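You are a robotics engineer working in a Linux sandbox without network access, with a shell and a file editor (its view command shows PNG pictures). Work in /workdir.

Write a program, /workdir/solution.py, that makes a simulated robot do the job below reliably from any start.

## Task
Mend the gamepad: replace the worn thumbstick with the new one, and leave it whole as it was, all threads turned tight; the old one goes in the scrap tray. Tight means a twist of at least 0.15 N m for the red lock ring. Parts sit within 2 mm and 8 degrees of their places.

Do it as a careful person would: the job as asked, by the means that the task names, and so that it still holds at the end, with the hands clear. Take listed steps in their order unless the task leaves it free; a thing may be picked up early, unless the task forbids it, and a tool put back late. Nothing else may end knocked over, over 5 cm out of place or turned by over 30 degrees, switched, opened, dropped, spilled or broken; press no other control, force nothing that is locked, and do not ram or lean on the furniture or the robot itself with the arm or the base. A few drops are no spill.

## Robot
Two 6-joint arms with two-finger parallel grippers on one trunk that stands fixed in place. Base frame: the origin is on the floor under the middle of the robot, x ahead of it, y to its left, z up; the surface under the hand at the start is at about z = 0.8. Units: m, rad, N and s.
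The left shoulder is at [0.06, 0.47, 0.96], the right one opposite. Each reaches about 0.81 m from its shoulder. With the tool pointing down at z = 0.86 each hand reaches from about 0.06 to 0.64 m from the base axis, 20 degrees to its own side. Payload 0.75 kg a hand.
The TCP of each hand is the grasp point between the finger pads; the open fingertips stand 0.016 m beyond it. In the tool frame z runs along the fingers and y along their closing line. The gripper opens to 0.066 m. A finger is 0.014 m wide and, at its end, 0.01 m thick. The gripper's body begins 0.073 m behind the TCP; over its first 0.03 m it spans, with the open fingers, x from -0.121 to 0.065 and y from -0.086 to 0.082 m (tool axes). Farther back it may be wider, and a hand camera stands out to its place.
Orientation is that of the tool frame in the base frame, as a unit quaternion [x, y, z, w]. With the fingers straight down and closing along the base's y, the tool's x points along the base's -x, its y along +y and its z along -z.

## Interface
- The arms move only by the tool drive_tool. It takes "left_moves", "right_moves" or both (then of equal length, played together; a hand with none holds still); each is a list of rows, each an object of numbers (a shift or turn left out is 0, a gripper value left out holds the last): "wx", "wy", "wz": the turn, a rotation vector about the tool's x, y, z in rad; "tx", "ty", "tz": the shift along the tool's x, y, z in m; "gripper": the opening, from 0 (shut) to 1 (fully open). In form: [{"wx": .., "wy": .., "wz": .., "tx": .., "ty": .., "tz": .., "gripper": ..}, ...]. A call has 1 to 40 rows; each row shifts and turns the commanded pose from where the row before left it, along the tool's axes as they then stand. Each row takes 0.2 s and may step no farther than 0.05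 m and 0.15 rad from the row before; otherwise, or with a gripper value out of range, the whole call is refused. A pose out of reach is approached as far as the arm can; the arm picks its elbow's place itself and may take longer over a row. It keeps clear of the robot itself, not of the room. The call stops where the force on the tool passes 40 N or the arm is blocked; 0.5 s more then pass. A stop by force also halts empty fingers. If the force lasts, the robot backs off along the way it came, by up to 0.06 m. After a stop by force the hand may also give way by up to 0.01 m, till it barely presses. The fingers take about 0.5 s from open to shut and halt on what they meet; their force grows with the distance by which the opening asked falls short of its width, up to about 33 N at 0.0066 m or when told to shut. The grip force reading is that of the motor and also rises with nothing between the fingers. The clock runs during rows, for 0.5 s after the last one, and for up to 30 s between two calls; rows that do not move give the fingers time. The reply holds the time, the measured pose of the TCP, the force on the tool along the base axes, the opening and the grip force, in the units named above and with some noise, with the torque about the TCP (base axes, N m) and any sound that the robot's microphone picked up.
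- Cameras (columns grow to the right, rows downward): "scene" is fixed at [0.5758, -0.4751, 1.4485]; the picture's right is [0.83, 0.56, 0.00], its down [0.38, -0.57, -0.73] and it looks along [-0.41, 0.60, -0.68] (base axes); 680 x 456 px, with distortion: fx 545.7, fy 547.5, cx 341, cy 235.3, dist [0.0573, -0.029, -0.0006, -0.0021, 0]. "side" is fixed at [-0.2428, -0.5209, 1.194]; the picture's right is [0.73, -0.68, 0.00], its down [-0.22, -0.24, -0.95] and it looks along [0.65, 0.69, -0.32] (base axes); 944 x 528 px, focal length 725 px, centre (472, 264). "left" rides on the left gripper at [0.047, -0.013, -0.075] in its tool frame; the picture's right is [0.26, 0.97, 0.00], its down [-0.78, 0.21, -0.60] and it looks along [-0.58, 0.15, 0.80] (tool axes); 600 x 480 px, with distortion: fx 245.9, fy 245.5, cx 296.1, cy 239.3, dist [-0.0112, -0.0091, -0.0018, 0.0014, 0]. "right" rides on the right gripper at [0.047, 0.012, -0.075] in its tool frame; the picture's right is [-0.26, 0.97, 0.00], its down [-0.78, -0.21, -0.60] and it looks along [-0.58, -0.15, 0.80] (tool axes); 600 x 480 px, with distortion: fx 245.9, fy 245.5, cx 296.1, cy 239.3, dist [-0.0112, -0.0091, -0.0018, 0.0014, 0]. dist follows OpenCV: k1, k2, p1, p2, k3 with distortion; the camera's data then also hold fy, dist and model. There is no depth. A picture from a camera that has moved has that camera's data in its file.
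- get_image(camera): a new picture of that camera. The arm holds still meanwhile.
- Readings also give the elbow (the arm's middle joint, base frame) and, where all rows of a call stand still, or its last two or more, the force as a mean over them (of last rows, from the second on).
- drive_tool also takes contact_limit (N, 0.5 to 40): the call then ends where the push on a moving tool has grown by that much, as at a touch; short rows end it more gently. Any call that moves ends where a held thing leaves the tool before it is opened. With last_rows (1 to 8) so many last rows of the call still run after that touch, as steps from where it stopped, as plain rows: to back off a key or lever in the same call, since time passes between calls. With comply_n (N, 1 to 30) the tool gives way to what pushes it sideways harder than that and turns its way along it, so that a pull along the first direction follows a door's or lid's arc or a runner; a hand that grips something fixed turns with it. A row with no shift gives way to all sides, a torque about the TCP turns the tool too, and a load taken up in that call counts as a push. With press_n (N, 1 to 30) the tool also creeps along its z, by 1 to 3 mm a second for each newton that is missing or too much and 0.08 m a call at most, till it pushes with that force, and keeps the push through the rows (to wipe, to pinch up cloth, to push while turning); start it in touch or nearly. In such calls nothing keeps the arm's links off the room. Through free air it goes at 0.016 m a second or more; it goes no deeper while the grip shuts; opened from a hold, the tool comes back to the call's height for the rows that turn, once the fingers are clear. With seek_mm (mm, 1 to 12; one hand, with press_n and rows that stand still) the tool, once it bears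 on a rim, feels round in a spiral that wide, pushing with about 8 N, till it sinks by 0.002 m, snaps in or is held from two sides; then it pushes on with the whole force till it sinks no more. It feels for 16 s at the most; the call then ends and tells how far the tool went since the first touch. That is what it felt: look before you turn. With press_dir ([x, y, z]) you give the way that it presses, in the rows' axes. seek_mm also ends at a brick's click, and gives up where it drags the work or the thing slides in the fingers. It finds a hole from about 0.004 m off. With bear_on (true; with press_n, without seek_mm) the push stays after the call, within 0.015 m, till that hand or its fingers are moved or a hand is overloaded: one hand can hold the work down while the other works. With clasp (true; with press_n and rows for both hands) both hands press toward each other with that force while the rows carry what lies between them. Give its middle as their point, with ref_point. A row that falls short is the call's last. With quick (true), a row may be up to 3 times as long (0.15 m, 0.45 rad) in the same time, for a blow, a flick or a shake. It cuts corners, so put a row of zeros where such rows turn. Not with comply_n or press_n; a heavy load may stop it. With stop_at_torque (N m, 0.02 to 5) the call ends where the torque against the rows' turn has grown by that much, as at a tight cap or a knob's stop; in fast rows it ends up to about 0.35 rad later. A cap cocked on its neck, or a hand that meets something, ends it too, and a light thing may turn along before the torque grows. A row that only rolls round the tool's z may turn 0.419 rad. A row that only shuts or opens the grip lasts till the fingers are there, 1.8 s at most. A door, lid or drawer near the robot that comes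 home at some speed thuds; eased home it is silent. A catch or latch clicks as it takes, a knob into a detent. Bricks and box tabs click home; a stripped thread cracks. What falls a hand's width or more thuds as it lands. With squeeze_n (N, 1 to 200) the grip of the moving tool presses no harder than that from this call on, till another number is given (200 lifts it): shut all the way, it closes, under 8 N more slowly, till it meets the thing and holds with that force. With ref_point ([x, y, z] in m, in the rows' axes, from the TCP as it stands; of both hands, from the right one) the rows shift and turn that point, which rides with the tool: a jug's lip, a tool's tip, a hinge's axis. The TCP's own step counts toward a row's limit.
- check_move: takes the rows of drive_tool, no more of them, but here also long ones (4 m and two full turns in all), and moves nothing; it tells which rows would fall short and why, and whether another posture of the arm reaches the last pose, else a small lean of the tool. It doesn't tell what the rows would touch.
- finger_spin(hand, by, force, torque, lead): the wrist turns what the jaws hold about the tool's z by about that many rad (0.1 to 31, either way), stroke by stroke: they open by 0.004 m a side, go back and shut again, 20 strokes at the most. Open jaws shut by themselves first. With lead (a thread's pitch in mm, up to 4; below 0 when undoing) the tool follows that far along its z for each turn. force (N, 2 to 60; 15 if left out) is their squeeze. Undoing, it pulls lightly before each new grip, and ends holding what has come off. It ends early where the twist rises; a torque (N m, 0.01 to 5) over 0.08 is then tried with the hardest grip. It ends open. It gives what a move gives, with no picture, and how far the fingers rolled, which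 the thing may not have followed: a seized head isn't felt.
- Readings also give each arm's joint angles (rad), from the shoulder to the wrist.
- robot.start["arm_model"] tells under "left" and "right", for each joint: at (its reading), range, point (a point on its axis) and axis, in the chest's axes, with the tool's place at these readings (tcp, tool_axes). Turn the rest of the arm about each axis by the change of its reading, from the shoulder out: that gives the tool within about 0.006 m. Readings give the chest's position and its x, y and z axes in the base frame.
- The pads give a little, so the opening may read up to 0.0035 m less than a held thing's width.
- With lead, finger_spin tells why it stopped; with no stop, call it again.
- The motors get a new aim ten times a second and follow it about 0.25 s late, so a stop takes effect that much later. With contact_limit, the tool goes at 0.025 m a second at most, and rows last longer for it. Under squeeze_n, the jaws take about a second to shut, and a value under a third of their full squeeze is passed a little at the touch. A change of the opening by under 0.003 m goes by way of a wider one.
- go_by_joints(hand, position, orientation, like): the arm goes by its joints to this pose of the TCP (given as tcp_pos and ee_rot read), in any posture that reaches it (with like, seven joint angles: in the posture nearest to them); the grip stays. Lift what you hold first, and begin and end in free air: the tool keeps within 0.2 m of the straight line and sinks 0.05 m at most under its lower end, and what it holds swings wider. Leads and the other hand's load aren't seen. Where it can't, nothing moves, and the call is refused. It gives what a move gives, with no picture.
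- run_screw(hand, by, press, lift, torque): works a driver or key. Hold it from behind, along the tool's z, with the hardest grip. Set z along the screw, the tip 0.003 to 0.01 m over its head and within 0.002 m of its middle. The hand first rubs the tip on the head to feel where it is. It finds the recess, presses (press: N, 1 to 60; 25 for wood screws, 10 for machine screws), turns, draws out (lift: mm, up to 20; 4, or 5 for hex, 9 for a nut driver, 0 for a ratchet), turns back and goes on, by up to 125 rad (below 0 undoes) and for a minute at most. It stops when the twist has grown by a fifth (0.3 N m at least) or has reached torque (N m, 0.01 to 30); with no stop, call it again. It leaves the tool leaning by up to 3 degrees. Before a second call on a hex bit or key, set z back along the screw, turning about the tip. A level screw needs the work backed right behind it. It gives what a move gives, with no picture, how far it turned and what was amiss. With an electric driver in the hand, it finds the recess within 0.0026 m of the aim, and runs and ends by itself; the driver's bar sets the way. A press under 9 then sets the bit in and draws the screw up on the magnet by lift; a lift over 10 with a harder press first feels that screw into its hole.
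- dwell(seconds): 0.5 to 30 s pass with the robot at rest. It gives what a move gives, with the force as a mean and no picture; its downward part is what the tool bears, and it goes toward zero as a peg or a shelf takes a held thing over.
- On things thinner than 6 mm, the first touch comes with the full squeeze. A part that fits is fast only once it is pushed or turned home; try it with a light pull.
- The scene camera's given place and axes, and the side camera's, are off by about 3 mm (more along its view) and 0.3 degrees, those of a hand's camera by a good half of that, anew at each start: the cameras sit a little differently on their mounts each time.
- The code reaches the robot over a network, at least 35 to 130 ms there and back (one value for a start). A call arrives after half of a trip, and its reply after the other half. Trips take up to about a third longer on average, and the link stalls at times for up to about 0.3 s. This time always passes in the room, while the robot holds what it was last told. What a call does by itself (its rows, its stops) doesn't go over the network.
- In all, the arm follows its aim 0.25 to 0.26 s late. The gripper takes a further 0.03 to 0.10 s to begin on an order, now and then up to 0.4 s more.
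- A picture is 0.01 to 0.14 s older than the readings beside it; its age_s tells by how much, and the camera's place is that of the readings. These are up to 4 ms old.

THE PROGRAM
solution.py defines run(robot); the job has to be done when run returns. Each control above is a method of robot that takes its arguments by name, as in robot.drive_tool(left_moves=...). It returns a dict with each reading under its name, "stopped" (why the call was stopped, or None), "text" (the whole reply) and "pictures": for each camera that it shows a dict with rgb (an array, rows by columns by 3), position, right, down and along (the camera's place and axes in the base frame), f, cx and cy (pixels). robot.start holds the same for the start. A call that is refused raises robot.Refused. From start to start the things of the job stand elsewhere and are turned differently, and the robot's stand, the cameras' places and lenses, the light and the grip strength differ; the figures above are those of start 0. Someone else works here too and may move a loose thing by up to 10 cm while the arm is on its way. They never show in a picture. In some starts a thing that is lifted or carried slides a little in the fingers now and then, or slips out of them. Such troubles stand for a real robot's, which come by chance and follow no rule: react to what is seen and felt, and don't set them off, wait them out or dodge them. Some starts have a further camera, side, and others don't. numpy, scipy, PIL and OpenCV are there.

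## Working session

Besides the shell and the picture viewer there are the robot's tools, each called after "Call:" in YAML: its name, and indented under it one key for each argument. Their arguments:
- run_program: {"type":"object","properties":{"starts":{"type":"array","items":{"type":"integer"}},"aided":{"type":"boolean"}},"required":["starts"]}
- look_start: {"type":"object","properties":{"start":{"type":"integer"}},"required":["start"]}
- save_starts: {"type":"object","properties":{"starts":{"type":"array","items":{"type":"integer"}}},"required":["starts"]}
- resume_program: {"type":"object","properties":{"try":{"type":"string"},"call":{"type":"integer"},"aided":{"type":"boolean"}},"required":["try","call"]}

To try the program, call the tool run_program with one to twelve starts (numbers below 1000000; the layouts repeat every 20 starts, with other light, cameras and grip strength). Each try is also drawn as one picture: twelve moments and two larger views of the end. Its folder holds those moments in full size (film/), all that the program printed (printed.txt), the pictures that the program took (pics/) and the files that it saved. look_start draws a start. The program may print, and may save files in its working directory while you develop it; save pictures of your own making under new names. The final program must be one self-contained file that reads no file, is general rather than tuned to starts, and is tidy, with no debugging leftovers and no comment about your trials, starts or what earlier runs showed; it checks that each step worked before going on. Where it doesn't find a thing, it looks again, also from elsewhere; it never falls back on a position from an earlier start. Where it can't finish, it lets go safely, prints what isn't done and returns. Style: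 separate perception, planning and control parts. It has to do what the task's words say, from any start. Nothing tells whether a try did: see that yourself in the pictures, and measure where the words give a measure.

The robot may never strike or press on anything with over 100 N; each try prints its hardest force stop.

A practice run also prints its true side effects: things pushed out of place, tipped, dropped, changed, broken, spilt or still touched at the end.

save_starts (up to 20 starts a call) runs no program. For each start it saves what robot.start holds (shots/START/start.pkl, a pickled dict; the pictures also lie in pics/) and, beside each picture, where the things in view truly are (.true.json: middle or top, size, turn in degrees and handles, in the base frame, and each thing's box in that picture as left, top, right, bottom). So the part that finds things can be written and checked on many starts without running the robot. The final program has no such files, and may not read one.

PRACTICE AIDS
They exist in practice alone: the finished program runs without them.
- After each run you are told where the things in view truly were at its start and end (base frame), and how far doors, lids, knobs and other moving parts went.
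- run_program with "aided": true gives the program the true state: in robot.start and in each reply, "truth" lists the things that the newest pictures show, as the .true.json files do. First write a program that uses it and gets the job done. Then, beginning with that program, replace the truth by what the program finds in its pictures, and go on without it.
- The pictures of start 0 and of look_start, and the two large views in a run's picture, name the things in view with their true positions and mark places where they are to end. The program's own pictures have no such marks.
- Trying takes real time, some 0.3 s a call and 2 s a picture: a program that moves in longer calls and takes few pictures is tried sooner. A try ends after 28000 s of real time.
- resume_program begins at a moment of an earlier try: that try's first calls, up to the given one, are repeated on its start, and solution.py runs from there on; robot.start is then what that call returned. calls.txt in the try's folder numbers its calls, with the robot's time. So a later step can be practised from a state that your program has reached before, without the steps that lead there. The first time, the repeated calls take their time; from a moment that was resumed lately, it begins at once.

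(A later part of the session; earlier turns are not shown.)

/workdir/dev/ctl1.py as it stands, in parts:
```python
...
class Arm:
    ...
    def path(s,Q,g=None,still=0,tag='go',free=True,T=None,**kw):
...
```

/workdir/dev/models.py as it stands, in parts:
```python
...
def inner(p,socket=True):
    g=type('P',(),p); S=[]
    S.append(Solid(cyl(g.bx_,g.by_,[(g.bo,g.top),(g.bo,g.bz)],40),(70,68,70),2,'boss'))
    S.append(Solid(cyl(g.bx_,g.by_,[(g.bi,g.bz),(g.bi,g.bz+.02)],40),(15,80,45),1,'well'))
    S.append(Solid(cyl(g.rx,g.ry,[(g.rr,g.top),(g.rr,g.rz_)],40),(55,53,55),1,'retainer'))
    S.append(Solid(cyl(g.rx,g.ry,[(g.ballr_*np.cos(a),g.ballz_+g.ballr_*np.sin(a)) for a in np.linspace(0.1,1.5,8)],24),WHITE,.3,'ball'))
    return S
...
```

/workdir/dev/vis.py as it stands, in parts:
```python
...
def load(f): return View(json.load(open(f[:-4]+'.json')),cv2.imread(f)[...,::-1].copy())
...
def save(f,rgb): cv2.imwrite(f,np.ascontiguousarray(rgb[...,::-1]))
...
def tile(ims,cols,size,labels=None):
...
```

```bash
cd /workdir; cat dev/ctl1.py dev/plan0.py dev/mont.py; cat solution.py
```

```text
import numpy as np, pickle, time
from vis import *
from kin import *
from ctl0 import rd,mk,rows
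from fingermodel import *
from padmodel import *
from scipy.optimize import least_squares
PADC=pad(P1); PADN=pad(P1,False)
class Arm:
    def __init__(s,rig,h,start):
        s.rig=rig; s.h=h; s.K=Kin(start,h); s.cmd=rd(start,h); s.q=s.K.at.copy(); s.qc=s.K.ik(s.cmd,s.q)
        s.x=np.zeros(12); s.obs=[]; s.local=np.eye(4)
        s.M,q,_=fit(View(start['pictures'][h]),inv(mount(h)),fingers(F0,start[h+'_opening']*1e3),reaches=(12,8,4,2,2),sig=[2]*3+[.003]*3)
        s.lag=np.array([[-1.5,-18,-4,-1,-4,-4],[3,5,7,6,0,2]])*1e-3
        s.update(start)
    def update(s,r):
        s.read=rd(r,s.h); s.q=s.K.ik(s.read,np.array(r[s.h+'_joint angles'])[IDX]); s.op=r[s.h+'_opening']*1e3; s.F=np.array(r[s.h+'_ft_force']); s.Tq=np.array(r[s.h+'_torque']); s.gf=r[s.h+'_finger_force']
    def model(s,q,x=None):
        x=s.x if x is None else x
        return frame(x[9:12])@s.K.fk(q+x[:6]*1e-3)@frame(x[6:9])
    @property
    def pose(s): return s.model(s.q)
    def aim(s,T,q=None):
        return s.K.ik(frame(-s.x[9:12])@T@frame(-s.x[6:9]),(s.q if q is None else q)+s.x[:6]*1e-3)-s.x[:6]*1e-3
    def calib(s):
        def res(x):
            out=[]
            for q,T in s.obs:
                F=s.model(q,x); out.append(np.r_[F[:3,3]-T[:3,3],vec(F[:3,:3]@T[:3,:3].T)*200]/.4)
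            return np.r_[np.ravel(out),x/np.array([30]*3+[60]*3+[2]*6)]
        r=least_squares(res,s.x); s.x=r.x; return np.abs(r.fun[:-12].reshape(-1,6)*.4).max(0)
    def drive(s,rws,tag='',**kw):
        r=s.rig.call('drive_tool',**{s.h+'_moves':rws},**kw); return r
    def go(s,T,g=None,step=30,rs=.14,still=0,tag='go',free=True,**kw):
        A=s.pose; d=T[:3,3]-A[:3,3]; w=vec(T[:3,:3]@A[:3,:3].T)
        n=int(max(1,np.ceil(np.linalg.norm(d)/step),np.ceil(np.linalg.norm(w)/rs)))
        Q=[s.q]
        for k in range(1,n+1): Q.append(s.aim(frame(A[:3,3]+d*k/n,rotv(w*k/n)@A[:3,:3]),Q[-1]))
        return s.path(Q,g,still,tag,free,T,**kw)
    def path(s,Q,g=None,still=0,tag='go',free=True,T=None,**kw):
        Q=np.array(Q); lag=np.clip(s.qc-s.q,s.lag[0]*.7+s.lag[1]*.3,s.lag[0]*.3+s.lag[1]*.7); ref=Q[0].copy(); way=np.zeros(6); rws=[]; C=s.cmd; Cs=[C]; q0=s.q
        for q in Q[1:]:
            m=np.abs(q-ref)>1.2e-3; way[m]=np.sign(q-ref)[m]; ref[m]=q[m]
            lag=np.where(way>0,s.lag[1],np.where(way<0,s.lag[0],lag)); qc=q+lag; N=s.K.fk(qc)
            new=rows(C,N,step=49,rs=.149,g=g); rws+=new; Cs+=[N]*len(new); C=N
        r=s.drive(rws+[{'tx':0.}]*still,**kw); s.cmd=C; s.qc=qc
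        if r['stopped']:
            s.cmd=s.read; s.qc=s.q.copy(); s.lost=True
        elif free:
            m=(way!=0)&(np.abs(Q[-1]-q0)>4e-3); e=s.qc-s.q-lag
            big=m&((np.abs(e)>30e-3)|getattr(s,'lost',False)); s.lost=False
            s.qc=s.qc-e*big; s.cmd=s.K.fk(s.qc)
            for j in np.flatnonzero(m&~big): s.lag[int(way[j]>0),j]+=.25*e[j]
        if tag: s.show(tag,T)
        return r
    def roll(s,a,dz=0,rs=.3,g=None,tag='roll',**kw):
        """turn by a about the vertical (only the last joint), rising dz"""
        n=int(np.ceil(abs(a)/rs)); row={'wz':float(-a/n),'tz':float(-dz/n/1e3)}
        if g is not None: row['gripper']=g
        r=s.drive([row]*n,**kw)
        if r['stopped']:
            s.qc[5]=s.q[5]; s.cmd=s.K.fk(s.qc)
        else:
            s.cmd=s.cmd@frame([0,0,-dz],rz(-a)); s.qc=s.K.ik(s.cmd,s.q)
        if tag: s.show(tag)
        return r
    def settle(s,T,tol=.8,n=6,**kw):
        for i in range(n):
            s.go(T,tag='',**kw)
            if np.linalg.norm(s.pose[:3,3]-T[:3,3])<tol: break
        s.show(f'settle{i}',T)
    def grip(s,g,**kw):
        s.drive([{'gripper':float(g)}]+[{'tx':0.}]*2,**kw); s.show('grip')
    def show(s,tag,T=None):
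        B=s.pose; r=s.rig.r
        print(s.rig.n,s.h[0],tag,(B[:3,3]-s.rig.W[:3,3]).round(1),'' if T is None else ('err',(B[:3,3]-T[:3,3]).round(1).tolist(),np.degrees(vec(B[:3,:3]@T[:3,:3].T)).round(1).tolist()),'lag',np.round((s.qc-s.q)*1e3).astype(int),'F',s.F,s.Tq,'op',round(s.op,1),s.gf,r['stopped'] or '',{k:v for k,v in r.items() if not k.startswith(('left','right','chest','t','pictures','stopped'))} or '')
    def pic(s,tag=''):
        r=s.rig.call('get_image',camera=s.h); v=View(r['pictures'][s.h]); v.q=s.K.ik(v.T@inv(mount(s.h)),s.q); v.C=s.model(v.q)@inv(s.M); v.op=s.op; v.M=s.M; v.hand=s.h; v.tag=tag; v.n=s.rig.n
        s.rig.views.append(v); return v
    def padview(s,S=PADC,tag='pad',use=True):
        v=s.pic(tag); oth=[(s.M,fingers(F0,s.op))]; W=s.rig.W
        T=inv(v.C)@W
        if len(s.obs)<2: T,sc=coarse(v,T,S,oth)
        T,q,E=fit(v,T,S,oth); Tt=W@inv(T)@s.M; F=s.model(v.q); v.Cp=W@inv(T)
        print('  padview',round(q,2),(Tt[:3,3]-F[:3,3]).round(1),np.degrees(vec(Tt[:3,:3]@F[:3,:3].T)).round(1),end=' ')
        if q>.35 and use: s.obs.append((v.q,Tt)); print('res',s.calib().round(1),end='')
        print(); return v
class Rig:
    def __init__(s,robot):
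        s.robot=robot; s.r=robot.start; s.n=0; s.views=[]; s.texts=[]
        s.truth={t['name']:t for t in robot.start['truth']}
        c=np.array(s.truth['black oval cover']['centre'])*1e3; s.W=frame([c[0],c[1],800])
        s.arms={h:Arm(s,h,robot.start) for h in ('left','right')}
    def call(s,name,**kw):
        r=getattr(s.robot,name)(**kw); s.n+=1; s.texts.append((s.n,name,r['text']))
        for t in r.get('truth') or []: s.truth[t['name']]=t
        if 'left_tcp_pos' in r:
            s.r=r
            for a in s.arms.values(): a.update(r)
        return r
    def tell(s,*names):
        for n in names:
            t=s.truth[n]; print('   ',n,(np.array(t['centre'])*1e3-s.W[:3,3]).round(1),t['yaw'],t['tilt'],t['foot_top_z'])
    def __getstate__(s):
        d=dict(s.__dict__); d['robot']=None; d['views']=[]; d['r']={k:v for k,v in s.r.items() if k!='pictures'}; return d
    def check(s,name):
        pickle.dump(s,open(name+'.pkl','wb')); print('CHECK',name,'call',s.n); s.dump()
    def dump(s):
        out=[]
        for v in s.views:
            w=View.__new__(View); w.__dict__=dict(v.__dict__); w.img=None; out.append(w)
        pickle.dump(out,open('views.pkl','wb')); open('texts.txt','w').write('\n\n'.join(f'## {n} {k}\n{t}' for n,k,t in s.texts))
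def resume(robot,f):
    s=pickle.load(open(f,'rb')); s.robot=robot; return s
def views(run):
    V=pickle.load(open(f'/workdir/runs/{run}/views.pkl','rb'))
    for v in V: v.img=tone(v.rgb)
    return V
def lookat(arm,p,dist,azim,elev,up=0):
    """tool pose with the camera at dist from p"""
    a,e=np.radians([azim,elev]); z=-np.array([np.cos(a)*np.cos(e),np.sin(a)*np.cos(e),np.sin(e)])
    x=np.cross(z,[0,0,1.]); x/=np.linalg.norm(x); C=frame(p-z*dist,np.c_[x,np.cross(z,x),z])@frame(R=rotv([-np.radians(up),0,0]))
    return C@arm.M
KP=np.array([43,265,227,10.4,37,10.4])
def push(s,F,n=5):
    _,J=s.K.fk(s.q+s.x[:6]*1e-3,True); d=J[:3].T@np.array(F,float)/1e3/KP
    qc=s.qc+d; rws=[]; C=s.cmd
    for k in range(1,n+1):
        N=s.K.fk(s.qc+d*k/n); rws+=rows(C,N); C=N
    s.drive(rws); s.cmd=C; s.qc=qc; s.show('push')
Arm.push=push
from models import *
STICK=stick(S1); OPEN=padonly(P1)+inner(dict(P1,**I1))
FLIP=np.diag([-1,1,-1.])
def yawof(T): return np.degrees(np.arctan2(T[1,0],T[0,0]))
def show(n,T): print('   ',n,T[:3,3].round(2),np.degrees(vec(T[:3,:3])).round(1))
from ctl1 import *
def hand_boxes(op):
    h=op/2
    B=[(-36,36,-76,76,-102,-72),(-112,-30,-25,25,-138,-85),(30,65,-28,28,-95,-68),(-35,35,-35,35,-215,-100)]
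    for x0,x1,t,z0,z1 in [(-4,10,5.5,8,16),(-7,12,9,0,8),(-12,15,15,-14,0),(-18,19,22,-28,-14),(-27,33,25,-72,-28)]:
        B+=[(x0,x1,h,h+t,z0,z1),(x0,x1,-h-t,-h,z0,z1)]
    return np.array(B,float)
def skin(B,step=14):
    out=[]
    for b in B:
        ax=[np.linspace(b[2*i],b[2*i+1],max(2,int(np.ceil((b[2*i+1]-b[2*i])/step))+1)) for i in range(3)]
        G=np.stack(np.meshgrid(*ax,indexing='ij'),-1); m=np.ones(G.shape[:3],bool); m[1:-1,1:-1,1:-1]=False; out.append(G[m])
    return np.vstack(out)
def dist(P,B):
    d=np.maximum(B[None,:,0::2]-P[:,None],P[:,None]-B[None,:,1::2])
    return np.where(d.max(2)>0,np.linalg.norm(np.maximum(d,0),axis=2),d.max(2)).min()
def lean(p,az,tilt,spin):
    """tool leaning by tilt toward azimuth az; spin 0: bracket (-x) on the upper side"""
    return frame(p,rz(np.radians(az))@rotv([0,np.radians(tilt),0])@np.diag([1,-1,-1.])@rz(np.radians(spin)))
def reach(K,T):
    sh=K.point[1]; w=app(T,[0,0,-200]); d=w-sh; a0=K.at[0]-np.arctan2(*(K.tool[:2,3]-sh[:2])[::-1]); best=None
    q=K.at.copy(); q[0]=a0+np.arctan2(d[1],d[0]); q[1:]=[.5,1.3,0,1.,0]
    for j6 in (0,2.,-2.):
        q[5]=j6; r=K.ik(T,q,40); F=K.fk(r); r[5]=(r[5]+np.pi)%(2*np.pi)-np.pi
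        if np.linalg.norm(F[:3,3]-T[:3,3])<.1 and np.linalg.norm(F[:3,:3]-T[:3,:3])<.01: return r,np.linalg.norm(d)
    return None,np.linalg.norm(d)
if __name__=='__main__':
    S=pickle.load(open('../shots/0/start.pkl','rb')); K={h:Kin(S,h) for h in ('left','right')}
    for h in K: print(h,K[h].range.round(2).tolist(),K[h].point.round(0).tolist(),K[h].axis.round(2).tolist(),K[h].at)
    for c in [(413,195),(363,95),(313,-5),(413,-5),(313,195)]:
        o=np.array([*c,800.]); azr=np.degrees(np.arctan2(-470-c[1],60-c[0])); azl=np.degrees(np.arctan2(470-c[1],60-c[0]))
        print(c,'az',round(azr),round(azl))
        for tilt in (20,30,40,50,60,70):
            T=lean(o+[0,26,60],azr,tilt,0); q,d=reach(K['right'],T)
            res=[]
            for lt in (30,45,60):
              for la in (90,azl):
                for sp in (0,45,-45,90,-90):
                    H=lean(o+[-8,55,31],la,lt,sp)@frame([-3.6,0,-16]); P=app(H,skin(hand_boxes(0)))
                    if reach(K['left'],H)[0] is None: continue
                    res.append((round(dist(app(inv(T),P),hand_boxes(30))),round(P[skin(hand_boxes(0))[:,2]<-25,2].min()-800),lt,round(la),sp))
            print('  right pull tilt',tilt,round(d),None if q is None else q.round(2),sorted([r for r in res if r[1]>30])[::-1][:4])
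import sys,cv2,numpy as np,glob,os
def mont(files,out,cols=3,scale=1.0,crop=None,labels=None):
    ims=[]
    for i,f in enumerate(files):
        im=cv2.imread(f) if isinstance(f,str) else f
        if crop: im=im[crop[1]:crop[3],crop[0]:crop[2]]
        if ims: im=cv2.resize(im,(ims[0].shape[1],ims[0].shape[0]),interpolation=cv2.INTER_CUBIC)
        else: im=cv2.resize(im,None,fx=scale,fy=scale,interpolation=cv2.INTER_CUBIC if scale>1 else cv2.INTER_AREA)
        lab=labels[i] if labels else (os.path.basename(f) if isinstance(f,str) else str(i))
        im=np.ascontiguousarray(im); cv2.putText(im,lab,(5,16),0,0.5,(0,255,255),1); ims.append(im)
    while len(ims)%cols: ims.append(np.zeros_like(ims[0]))
    cv2.imwrite(out,np.vstack([np.hstack(ims[r:r+cols]) for r in range(0,len(ims),cols)]))
if __name__=='__main__':
    mont(sys.argv[4:],sys.argv[1],int(sys.argv[2]),float(sys.argv[3]))
import sys; sys.path.insert(0,'/workdir/dev')
from plan0 import *
RING=ring(dict(ro=22.35,rh=8.2,ri=10.6))
def run(robot):
    R=resume(robot,'/workdir/runs/020_start0/stroke.pkl'); L=R.arms['left']; o=R.W[:3,3]; Pd=R.Pd
    L.roll(.1); L.grip(.85); c=o+[.8,25.5,0]
    print(L.q)
    for k in range(4):
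        L.go(mk(c+[0,0,54],-170),tag=''); L.go(mk(c+[0,0,54],-50),tag=''); L.go(mk(c+[0,0,54],70),tag=''); L.go(mk(c+[0,0,50.5],70)); L.grip(0,squeeze_n=20)
        for i in range(4):
            r=L.roll(-1.05,dz=-.25,rs=.15,stop_at_torque=.15)
            if r['stopped']: break
        if r['stopped']: break
        L.grip(.85); L.pic(); R.tell('red lock ring')
    print(r['text'][:600]); L.pic(); R.tell('red lock ring','white gamepad'); R.check('tight')
    for i in range(16):
        q=L.q[5]; r=L.drive([{'wz':.02},{'wz':0.},{'wz':0.}]); print(i,round((L.q[5]-q)*1e3),L.Tq[2],r.get('heard',''),end='; ')
    L.pic(); R.tell('red lock ring','white gamepad')
    for i in range(6):
        q=L.q[5]; r=L.drive([{'wz':-.02},{'wz':0.},{'wz':0.}]); print(i,round((L.q[5]-q)*1e3),L.Tq[2],r.get('heard',''),end='; ')
```

```bash
cd /workdir; cat dev/ctl0.py; python -c "
import pickle; print(pickle.load(open('dev/inner.pkl','rb'))[0])
S=pickle.load(open('shots/0/start.pkl','rb')); print([k for k in S]); print(S['arm_model']); print({k:v for k,v in S['pictures']['left'].items() if k!='rgb'})
for i in range(20):
    S=pickle.load(open(f'shots/{i}/start.pkl','rb')); print(i,list(S['pictures']),S['chest position'],S['left_tcp_pos'],S['right_tcp_pos'],S['pictures']['scene']['position'], S['pictures']['left']['rgb'].shape,S['pictures']['left']['f'],S['pictures']['scene']['rgb'].shape, round(S['pictures']['scene']['f']))
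"; cat shots/0/pics/000_scene.true.json | head -c 3000
```

```text
import numpy as np, pickle, time
from vis import *
def rd(r,h): return frame(np.array(r[h+'_tcp_pos'])*1e3,Rot.from_quat(r[h+'_ee_rot']).as_matrix())
def mk(p,yaw=0,pitch=0,roll=0):
    return frame(p,(Rot.from_euler('z',yaw,degrees=True)*Rot.from_euler('y',180+pitch,degrees=True)*Rot.from_euler('x',roll,degrees=True)).as_matrix())
def rows(A,B,step=30,rs=0.14,g=None):
    d=B[:3,3]-A[:3,3]; w=vec(A[:3,:3].T@B[:3,:3])
    n=int(max(1,np.ceil(np.linalg.norm(d)/step),np.ceil(np.linalg.norm(w)/rs)))
    out=[];R=A[:3,:3]
    for i in range(n):
        t=R.T@d/n/1e3; r=dict(tx=t[0],ty=t[1],tz=t[2],wx=w[0]/n,wy=w[1]/n,wz=w[2]/n)
        if g is not None: r['gripper']=g
        out.append({k:float(v) for k,v in r.items()}); R=R@rotv(w/n)
    return out
class Rig:
    def __init__(s,robot):
        s.robot=robot; s.r=robot.start; s.log=[]; s.cmd={h:rd(s.r,h) for h in ('left','right')}
    def go(s,h,T,g=None,step=30,**kw):
        r=s.robot.drive_tool(**{h+'_moves':rows(s.cmd[h],T,g=g,step=step)},**kw); s.r=r; s.cmd[h]=T
        B=rd(r,h); s.log.append(('go',h,T,r))
        print('go',h,T[:3,3],'err',B[:3,3]-T[:3,3],np.degrees(vec(B[:3,:3]@T[:3,:3].T)),r['stopped'],r[h+'_ft_force'],r[h+'_opening'],'t',r['t'])
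        return r
    def pic(s,c,tag=''):
        r=s.robot.get_image(camera=c); s.log.append(('pic',c,tag,s.r,r)); return View(r['pictures'][c])
    def save(s): pickle.dump(s.log,open('log.pkl','wb'))
{'px0': -59.75, 'px1': 67.8, 'py': 95.69, 'pz': 3.99, 'top': 31.11, 'bx0': -30.98, 'bx1': 54.8, 'by': 80.49, 'br': 32.44, 'fil': 5.71, 'seam': 18.82, 'gx': -29.84, 'gy': 62.9, 'gr': 19.81, 'gx2': 0.0, 'gy2': 53.66, 'gr2': 27.51, 'dx': 30.95, 'dy': 56.93, 'dl': 11.22, 'dw': 3.53, 'dz': 33.15, 'sx': 40.94, 'sy': 12.97, 'sl': 4.23, 'sw': 2.21, 'sz': 31.76, 'kx': 30.94, 'ky': -56.86, 'ko': 9.97, 'kr': 4.59, 'kz': 33.75, 'cr': 25.84, 'cl': 25.91, 'cz': 42.0, 'cz0': 31.11, 'capr': 9.67, 'capz': 54.8, 'capz0': 54.7, 'ballz': 33.0, 'ballr': 14.0, 'capy': 26.0, 'bally': -26.0, 'pegy': 89.12, 'pegx0': -25.89, 'pegx1': 22.03, 'pegxb': -37.41, 'pegxf': 61.33, 'pegyf': 15.99, 'pegr0': 5.92, 'pegr1': 5.83, 'pegz': 17.95, 'bo': 17.988, 'bi': 15.616, 'bz': 35.836, 'by_': 25.974, 'bx_': -0.036, 'sl_': 8.7, 'sw_': 4.6, 'sz_': 23, 'hl': 6, 'hw': 2, 'hz': 21, 'rr': 22.875, 'rz_': 32.677, 'ry': -25.925, 'rx': -0.033, 'ballr_': 13.944, 'ballz_': 32.981}
['stopped', 'text', 't', 'left_tcp_pos', 'left_ee_rot', 'left_ft_force', 'left_torque', 'left_opening', 'left_finger_force', 'left_joint angles', 'left_elbow', 'right_tcp_pos', 'right_ee_rot', 'right_ft_force', 'right_torque', 'right_opening', 'right_finger_force', 'right_joint angles', 'right_elbow', 'chest position', 'chest axes', 'pictures', 'arm_model']
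{'left': {'at': [0.70529, 0.11362, 0.0, 1.41337, -0.0007, 1.62961, 0.7011], 'range': [[-3.05433, 3.05433], [-1.81514, 1.22173], [0.0, 0.0], [0.03491, 3.10669], [-3.05433, 3.05433], [-1.8326, 2.19911], [-3.05433, 3.05433]], 'point': [[0.06, 0.47, -0.048], [0.06, 0.47, 0.0], [0.06, 0.47, 0.0], [0.131, 0.4096, 0.2913], [0.2831, 0.2801, 0.3001], [0.3592, 0.2153, 0.3044], [0.358, 0.2164, 0.1997]], 'axis': [[0.0, 0.0, -1.0], [0.6482, 0.7614, 0.0], [0.0, 0.0, 0.0], [0.6482, 0.7614, 0.0], [-0.7607, 0.6476, -0.0437], [0.6482, 0.7615, 0.0008], [0.011, -0.0104, 0.9999]], 'slides': [False, False, False, False, False, False, False], 'tcp': [0.3571, 0.2174, 0.1047], 'tool_axes': [[-0.9999, 0.0032, 0.0102], [0.0034, 0.9999, 0.0103], [-0.0102, 0.0104, -0.9999]]}, 'right': {'at': [1.06762, 0.35291, 0.0, 1.12591, 0.00105, 1.67883, 1.06797], 'range': [[-3.05433, 3.05433], [-1.81514, 1.22173], [0.0, 0.0], [0.03491, 3.10669], [-3.05433, 3.05433], [-1.8326, 2.19911], [-3.05433, 3.05433]], 'point': [[0.06, -0.47, -0.0481], [0.06, -0.47, 0.0], [0.06, -0.47, 0.0], [0.1369, -0.3302, 0.2609], [0.233, -0.1557, 0.2793], [0.281, -0.0685, 0.2885], [0.2801, -0.0699, 0.1838]], 'axis': [[0.0, 0.0, 1.0], [-0.8761, 0.4822, 0.0], [0.0, 0.0, 0.0], [-0.8761, 0.4822, 0.0], [0.4801, 0.8724, 0.0919], [-0.8761, 0.4821, 0.001], [-0.0086, -0.0135, -0.9999]], 'slides': [False, False, False, False, False, False, False], 'tcp': [0.2793, -0.0712, 0.0888], 'tool_axes': [[-1.0, 0.0011, 0.0078], [0.001, 0.9999, -0.0135], [-0.0078, -0.0135, -0.9999]]}}
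{'position': array([0.3106, 0.2036, 1.1411]), 'right': array([-0.2524,  0.9675,  0.0133]), 'down': array([0.782 , 0.1959, 0.5917]), 'along': array([ 0.5698,  0.1598, -0.806 ]), 'f': 245.9, 'cx': 296.1, 'cy': 239.3, 'fy': 245.5, 'dist': array([-0.0112, -0.0091, -0.0018,  0.0014,  0.    ]), 'model': 'radial', 'age_s': 0.031}
0 ['scene', 'right', 'left', 'side'] [-0.0001, -0.0001, 0.9601] [0.3571, 0.2172, 1.0646] [0.2793, -0.0713, 1.0487] [ 0.5758 -0.4751  1.4485] (480, 600, 3) 245.9 (456, 680, 3) 546
1 ['scene', 'right', 'left', 'side'] [-0.0, 0.0002, 0.9598] [0.3046, 0.179, 1.0891] [0.2744, -0.0896, 1.07] [-0.1602  0.3223  1.5936] (480, 600, 3) 245.9 (456, 680, 3) 615
2 ['scene', 'right', 'left', 'side'] [-0.0002, -0.0, 0.96] [0.3583, 0.2139, 1.0611] [0.3401, -0.0899, 1.0218] [-0.3662 -0.5444  1.7493] (480, 600, 3) 245.9 (456, 680, 3) 615
3 ['scene', 'right', 'left', 'side'] [-0.0001, -0.0002, 0.96] [0.3221, 0.3387, 1.1372] [0.2883, -0.0003, 1.0207] [0.8407 0.1702 1.5058] (480, 600, 3) 245.9 (456, 680, 3) 615
4 ['scene', 'right', 'left', 'side'] [0.0001, -0.0001, 0.96] [0.3151, 0.1598, 1.0553] [0.3648, -0.2025, 1.0229] [-0.1193  0.4504  1.4009] (480, 600, 3) 245.9 (456, 680, 3) 615
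5 ['scene', 'right', 'left', 'side'] [-0.0001, -0.0001, 0.96] [0.2691, 0.1057, 1.0599] [0.3189, -0.1513, 1.0628] [-0.1724 -0.5828  1.4097] (480, 600, 3) 245.9 (456, 680, 3) 615
6 ['scene', 'right', 'left', 'side'] [-0.0, 0.0, 0.9599] [0.2727, 0.0959, 1.0583] [0.3098, -0.1697, 1.114] [-0.1864  0.2679  1.522 ] (480, 600, 3) 245.9 (456, 680, 3) 615
7 ['scene', 'right', 'left', 'side'] [-0.0, -0.0001, 0.9599] [0.3338, 0.2519, 1.1006] [0.2884, -0.0086, 1.0436] [-0.1245  0.5051  1.5281] (480, 600, 3) 245.9 (456, 680, 3) 615
8 ['scene', 'right', 'left', 'side'] [0.0, 0.0001, 0.9597] [0.3236, 0.1404, 1.0226] [0.3169, -0.1538, 1.0229] [-0.1844 -0.3945  1.5441] (480, 600, 3) 245.9 (456, 680, 3) 615
9 ['scene', 'right', 'left', 'side'] [-0.0001, -0.0001, 0.96] [0.3674, 0.2574, 1.0774] [0.3491, -0.0502, 1.0213] [-0.0796  0.4411  1.5501] (480, 600, 3) 245.9 (456, 680, 3) 615
10 ['scene', 'right', 'left', 'side'] [-0.0001, 0.0001, 0.9601] [0.3052, 0.1791, 1.0633] [0.2851, -0.0467, 1.0826] [-0.1803  0.3854  1.513 ] (480, 600, 3) 245.9 (456, 680, 3) 615
11 ['scene', 'right', 'left', 'side'] [-0.0002, -0.0001, 0.96] [0.3629, 0.2062, 1.023] [0.334, -0.1115, 1.0225] [-0.0431  0.4376  1.4501] (480, 600, 3) 245.9 (456, 680, 3) 615
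12 ['scene', 'right', 'left', 'side'] [-0.0, 0.0001, 0.9599] [0.3301, 0.1247, 1.0223] [0.3008, -0.1855, 1.1158] [-0.2781  0.3643  1.4527] (480, 600, 3) 245.9 (456, 680, 3) 615
13 ['scene', 'right', 'left', 'side'] [0.0, 0.0001, 0.9599] [0.3295, 0.1263, 1.0222] [0.267, -0.1101, 1.0638] [-0.2929  0.6293  1.675 ] (480, 600, 3) 245.9 (456, 680, 3) 615
14 ['scene', 'right', 'left', 'side'] [-0.0001, -0.0, 0.9599] [0.3335, 0.3285, 1.0533] [0.2885, -0.0019, 1.0214] [0.7808 0.2786 1.4779] (480, 600, 3) 245.9 (456, 680, 3) 615
15 ['scene', 'right', 'left', 'side'] [0.0, 0.0002, 0.9599] [0.3007, 0.1861, 1.0997] [0.2787, -0.0767, 1.0906] [-0.156   0.4539  1.3973] (480, 600, 3) 245.9 (456, 680, 3) 615
16 ['scene', 'right', 'left', 'side'] [-0.0001, -0.0, 0.9602] [0.4014, 0.3397, 1.1002] [0.3398, -0.092, 1.0222] [-0.0036  0.4714  1.6148] (480, 600, 3) 245.9 (456, 680, 3) 615
17 ['scene', 'right', 'left', 'side'] [-0.0001, -0.0002, 0.9598] [0.3332, 0.116, 1.0222] [0.316, -0.156, 1.0562] [-0.0623  0.3973  1.4533] (480, 600, 3) 245.9 (456, 680, 3) 615
18 ['scene', 'right', 'left', 'side'] [-0.0, 0.0001, 0.96] [0.3709, 0.1915, 1.0223] [0.3224, -0.1427, 1.0227] [-0.0916  0.5148  1.4532] (480, 600, 3) 245.9 (456, 680, 3) 615
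19 ['scene', 'right', 'left', 'side'] [0.0, 0.0001, 0.9601] [0.3913, 0.2299, 1.0232] [0.3405, -0.0907, 1.0214] [-0.3847 -0.7015  1.5746] (480, 600, 3) 245.9 (456, 680, 3) 615
{"time_s": 0.0, "things": [{"name": "new thumbstick", "centre": [0.384, 0.216, 0.82], "size": [0.021, 0.021, 0.04], "yaw": 3.0, "tilt": 0, "foot_top_z": [0.8, 0.84], "box": [468, 220, 486, 243]}, {"name": "red lock ring", "centre": [0.363, 0.121, 0.835], "size": [0.045, 0.045, 0.008], "yaw": -90.0, "tilt": 0, "foot_top_z": [0.831, 0.84]}, {"name": "black oval cover", "centre": [0.363, 0.095, 0.837], "size": [0.104, 0.052, 0.011], "yaw": -90.0, "tilt": 0, "foot_top_z": [0.831, 0.843], "box": [409, 239, 459, 288]}, {"name": "worn thumbstick", "centre": [0.363, 0.121, 0.836], "size": [0.021, 0.021, 0.04], "yaw": -90.0, "tilt": 0, "foot_top_z": [0.816, 0.856], "box": [435, 240, 450, 256]}, {"name": "pad scrap", "top": [0.332, -0.153, 0.804], "size": [0.074, 0.069], "yaw": -90.0}, {"name": "spare part block", "centre": [0.325, -0.057, 0.806], "size": [0.05, 0.05, 0.012], "yaw": -90.0, "tilt": 0, "foot_top_z": [0.8, 0.812], "box": [337, 308, 384, 351]}, {"name": "scrap tray", "centre": [0.332, -0.153, 0.811], "size": [0.08, 0.075, 0.022], "yaw": -90.0, "tilt": 0, "foot_top_z": [0.8, 0.822], "box": [286, 342, 364, 416]}, {"name": "white gamepad", "centre": [0.367, 0.095, 0.826], "size": [0.166, 0.108, 0.042], "yaw": -90.0, "tilt": 0, "foot_top_z": [0.805, 0.847], "box": [384, 228, 483, 317]}, {"name": "repair card", "centre": [0.444, -0.117, 0.85], "size": [0.18, 0.098, 0.101], "yaw": -97.0, "tilt": 0, "foot_top_z": [0.8, 0.901], "box": [338, 317, 481, 471]}, {"name": "white trackball", "centre": [0.47, 0.285, 0.818], "size": [0.028, 0.028, 0.028], "yaw": -114.0, "tilt": 0, "foot_top_z": [0.804, 0.832], "box":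 [533, 220, 550, 238]}, {"name": "blue parts tray", "centre": [0.47, 0.285, 0.808], "size": [0.054, 0.054, 0.016], "yaw": -114.0, "tilt": 0, "foot_top_z": [0.8, 0.816], "box": [519, 217, 563, 250]}, {"name": "kitchen scale tare button", "centre": [0.564, 0.335, 0.819], "handles": [[0.564, 0.335, 0.821]], "moves": "slides", "axis": [0.0, 0.0, -1.0], "now": -0.0, "shut_open": [0.0, 0.002], "box": [601, 229, 613, 238]}, {"name": "grey resin ball cup", "centre": [0.67, 0.22, 0.806], "size": [0.042, 0.041, 0.012], "yaw": -90.0, "tilt": 0, "foot_top_z": [0.8, 0.812], "box": [642, 298, 675, 324]}, {"name": "steel parts dish", "centre": [0.6, -0.13, 0.821], "size": [0.15, 0.146, 0.042], "yaw": -90.0, "tilt": 0, "foot_top_z": [0.8, 0.842], "box": [465, 405, 604, 472]}, {"name": "kitchen scale", "centre": [0.65, 0.39, 0.809], "size": [0.17, 0.22, 0.018], "yaw": -90.0, "tilt": 0, "foot_top_z": [0.8, 0.818], "box": [590, 189, 693, 281]}, {"name": "cell tester key", "centre": [0.688, 0.092, 0.818], "handles": [[0.688, 0.092, 0.819]], "moves": "slides", "axis": [0.0, 0.0, -1.0], "now": -0.0, "shut_open": [0.0, 0.002], "box": [648, 369, 663, 381]}]}
```

View /workdir/start0/pics/000_scene.png

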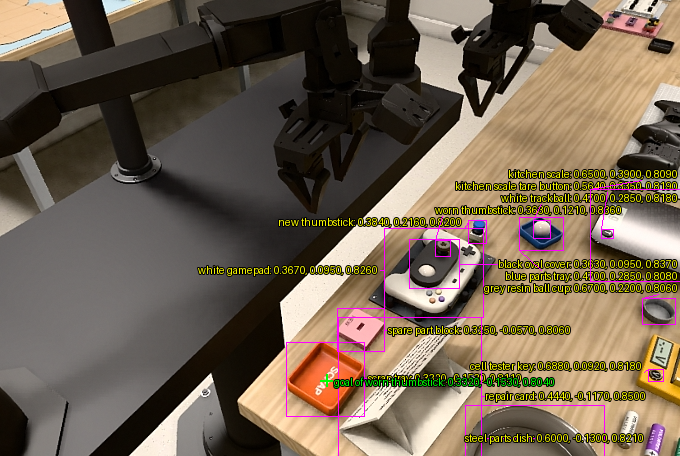

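```bash
cd /workdir; python - <<'E'
import sys; sys.path.insert(0,'dev')
from vis import *
ims=[];lab=[]
for i in [1,2,8,9,15,16,17,19]:
    S=pickle.load(open(f'shots/{i}/start.pkl','rb'))
    for h in ('left','right'): ims.append(S['pictures'][h]['rgb']); lab.append(f'{i}{h}')
save('pics/m.png',tile(ims,4,(450,360),lab))
E
ls runs; cat runs/022_start0/calls.txt | tail -5
```

```text
002_start0
003_start0
003_start7
004_start0
005_start0
006_start0
007_start0
008_start0
009_start0
010_start0
011_start0
012_start0
013_start0
014_start0
015_start0
016_start0
017_start0
018_start0
019_start0
020_start0
021_start0
021_start3
022_start0
355 441.3 s drive_tool
356 442.6 s drive_tool
357 443.8 s drive_tool
358 445.0 s drive_tool
359 446.3 s drive_tool
```

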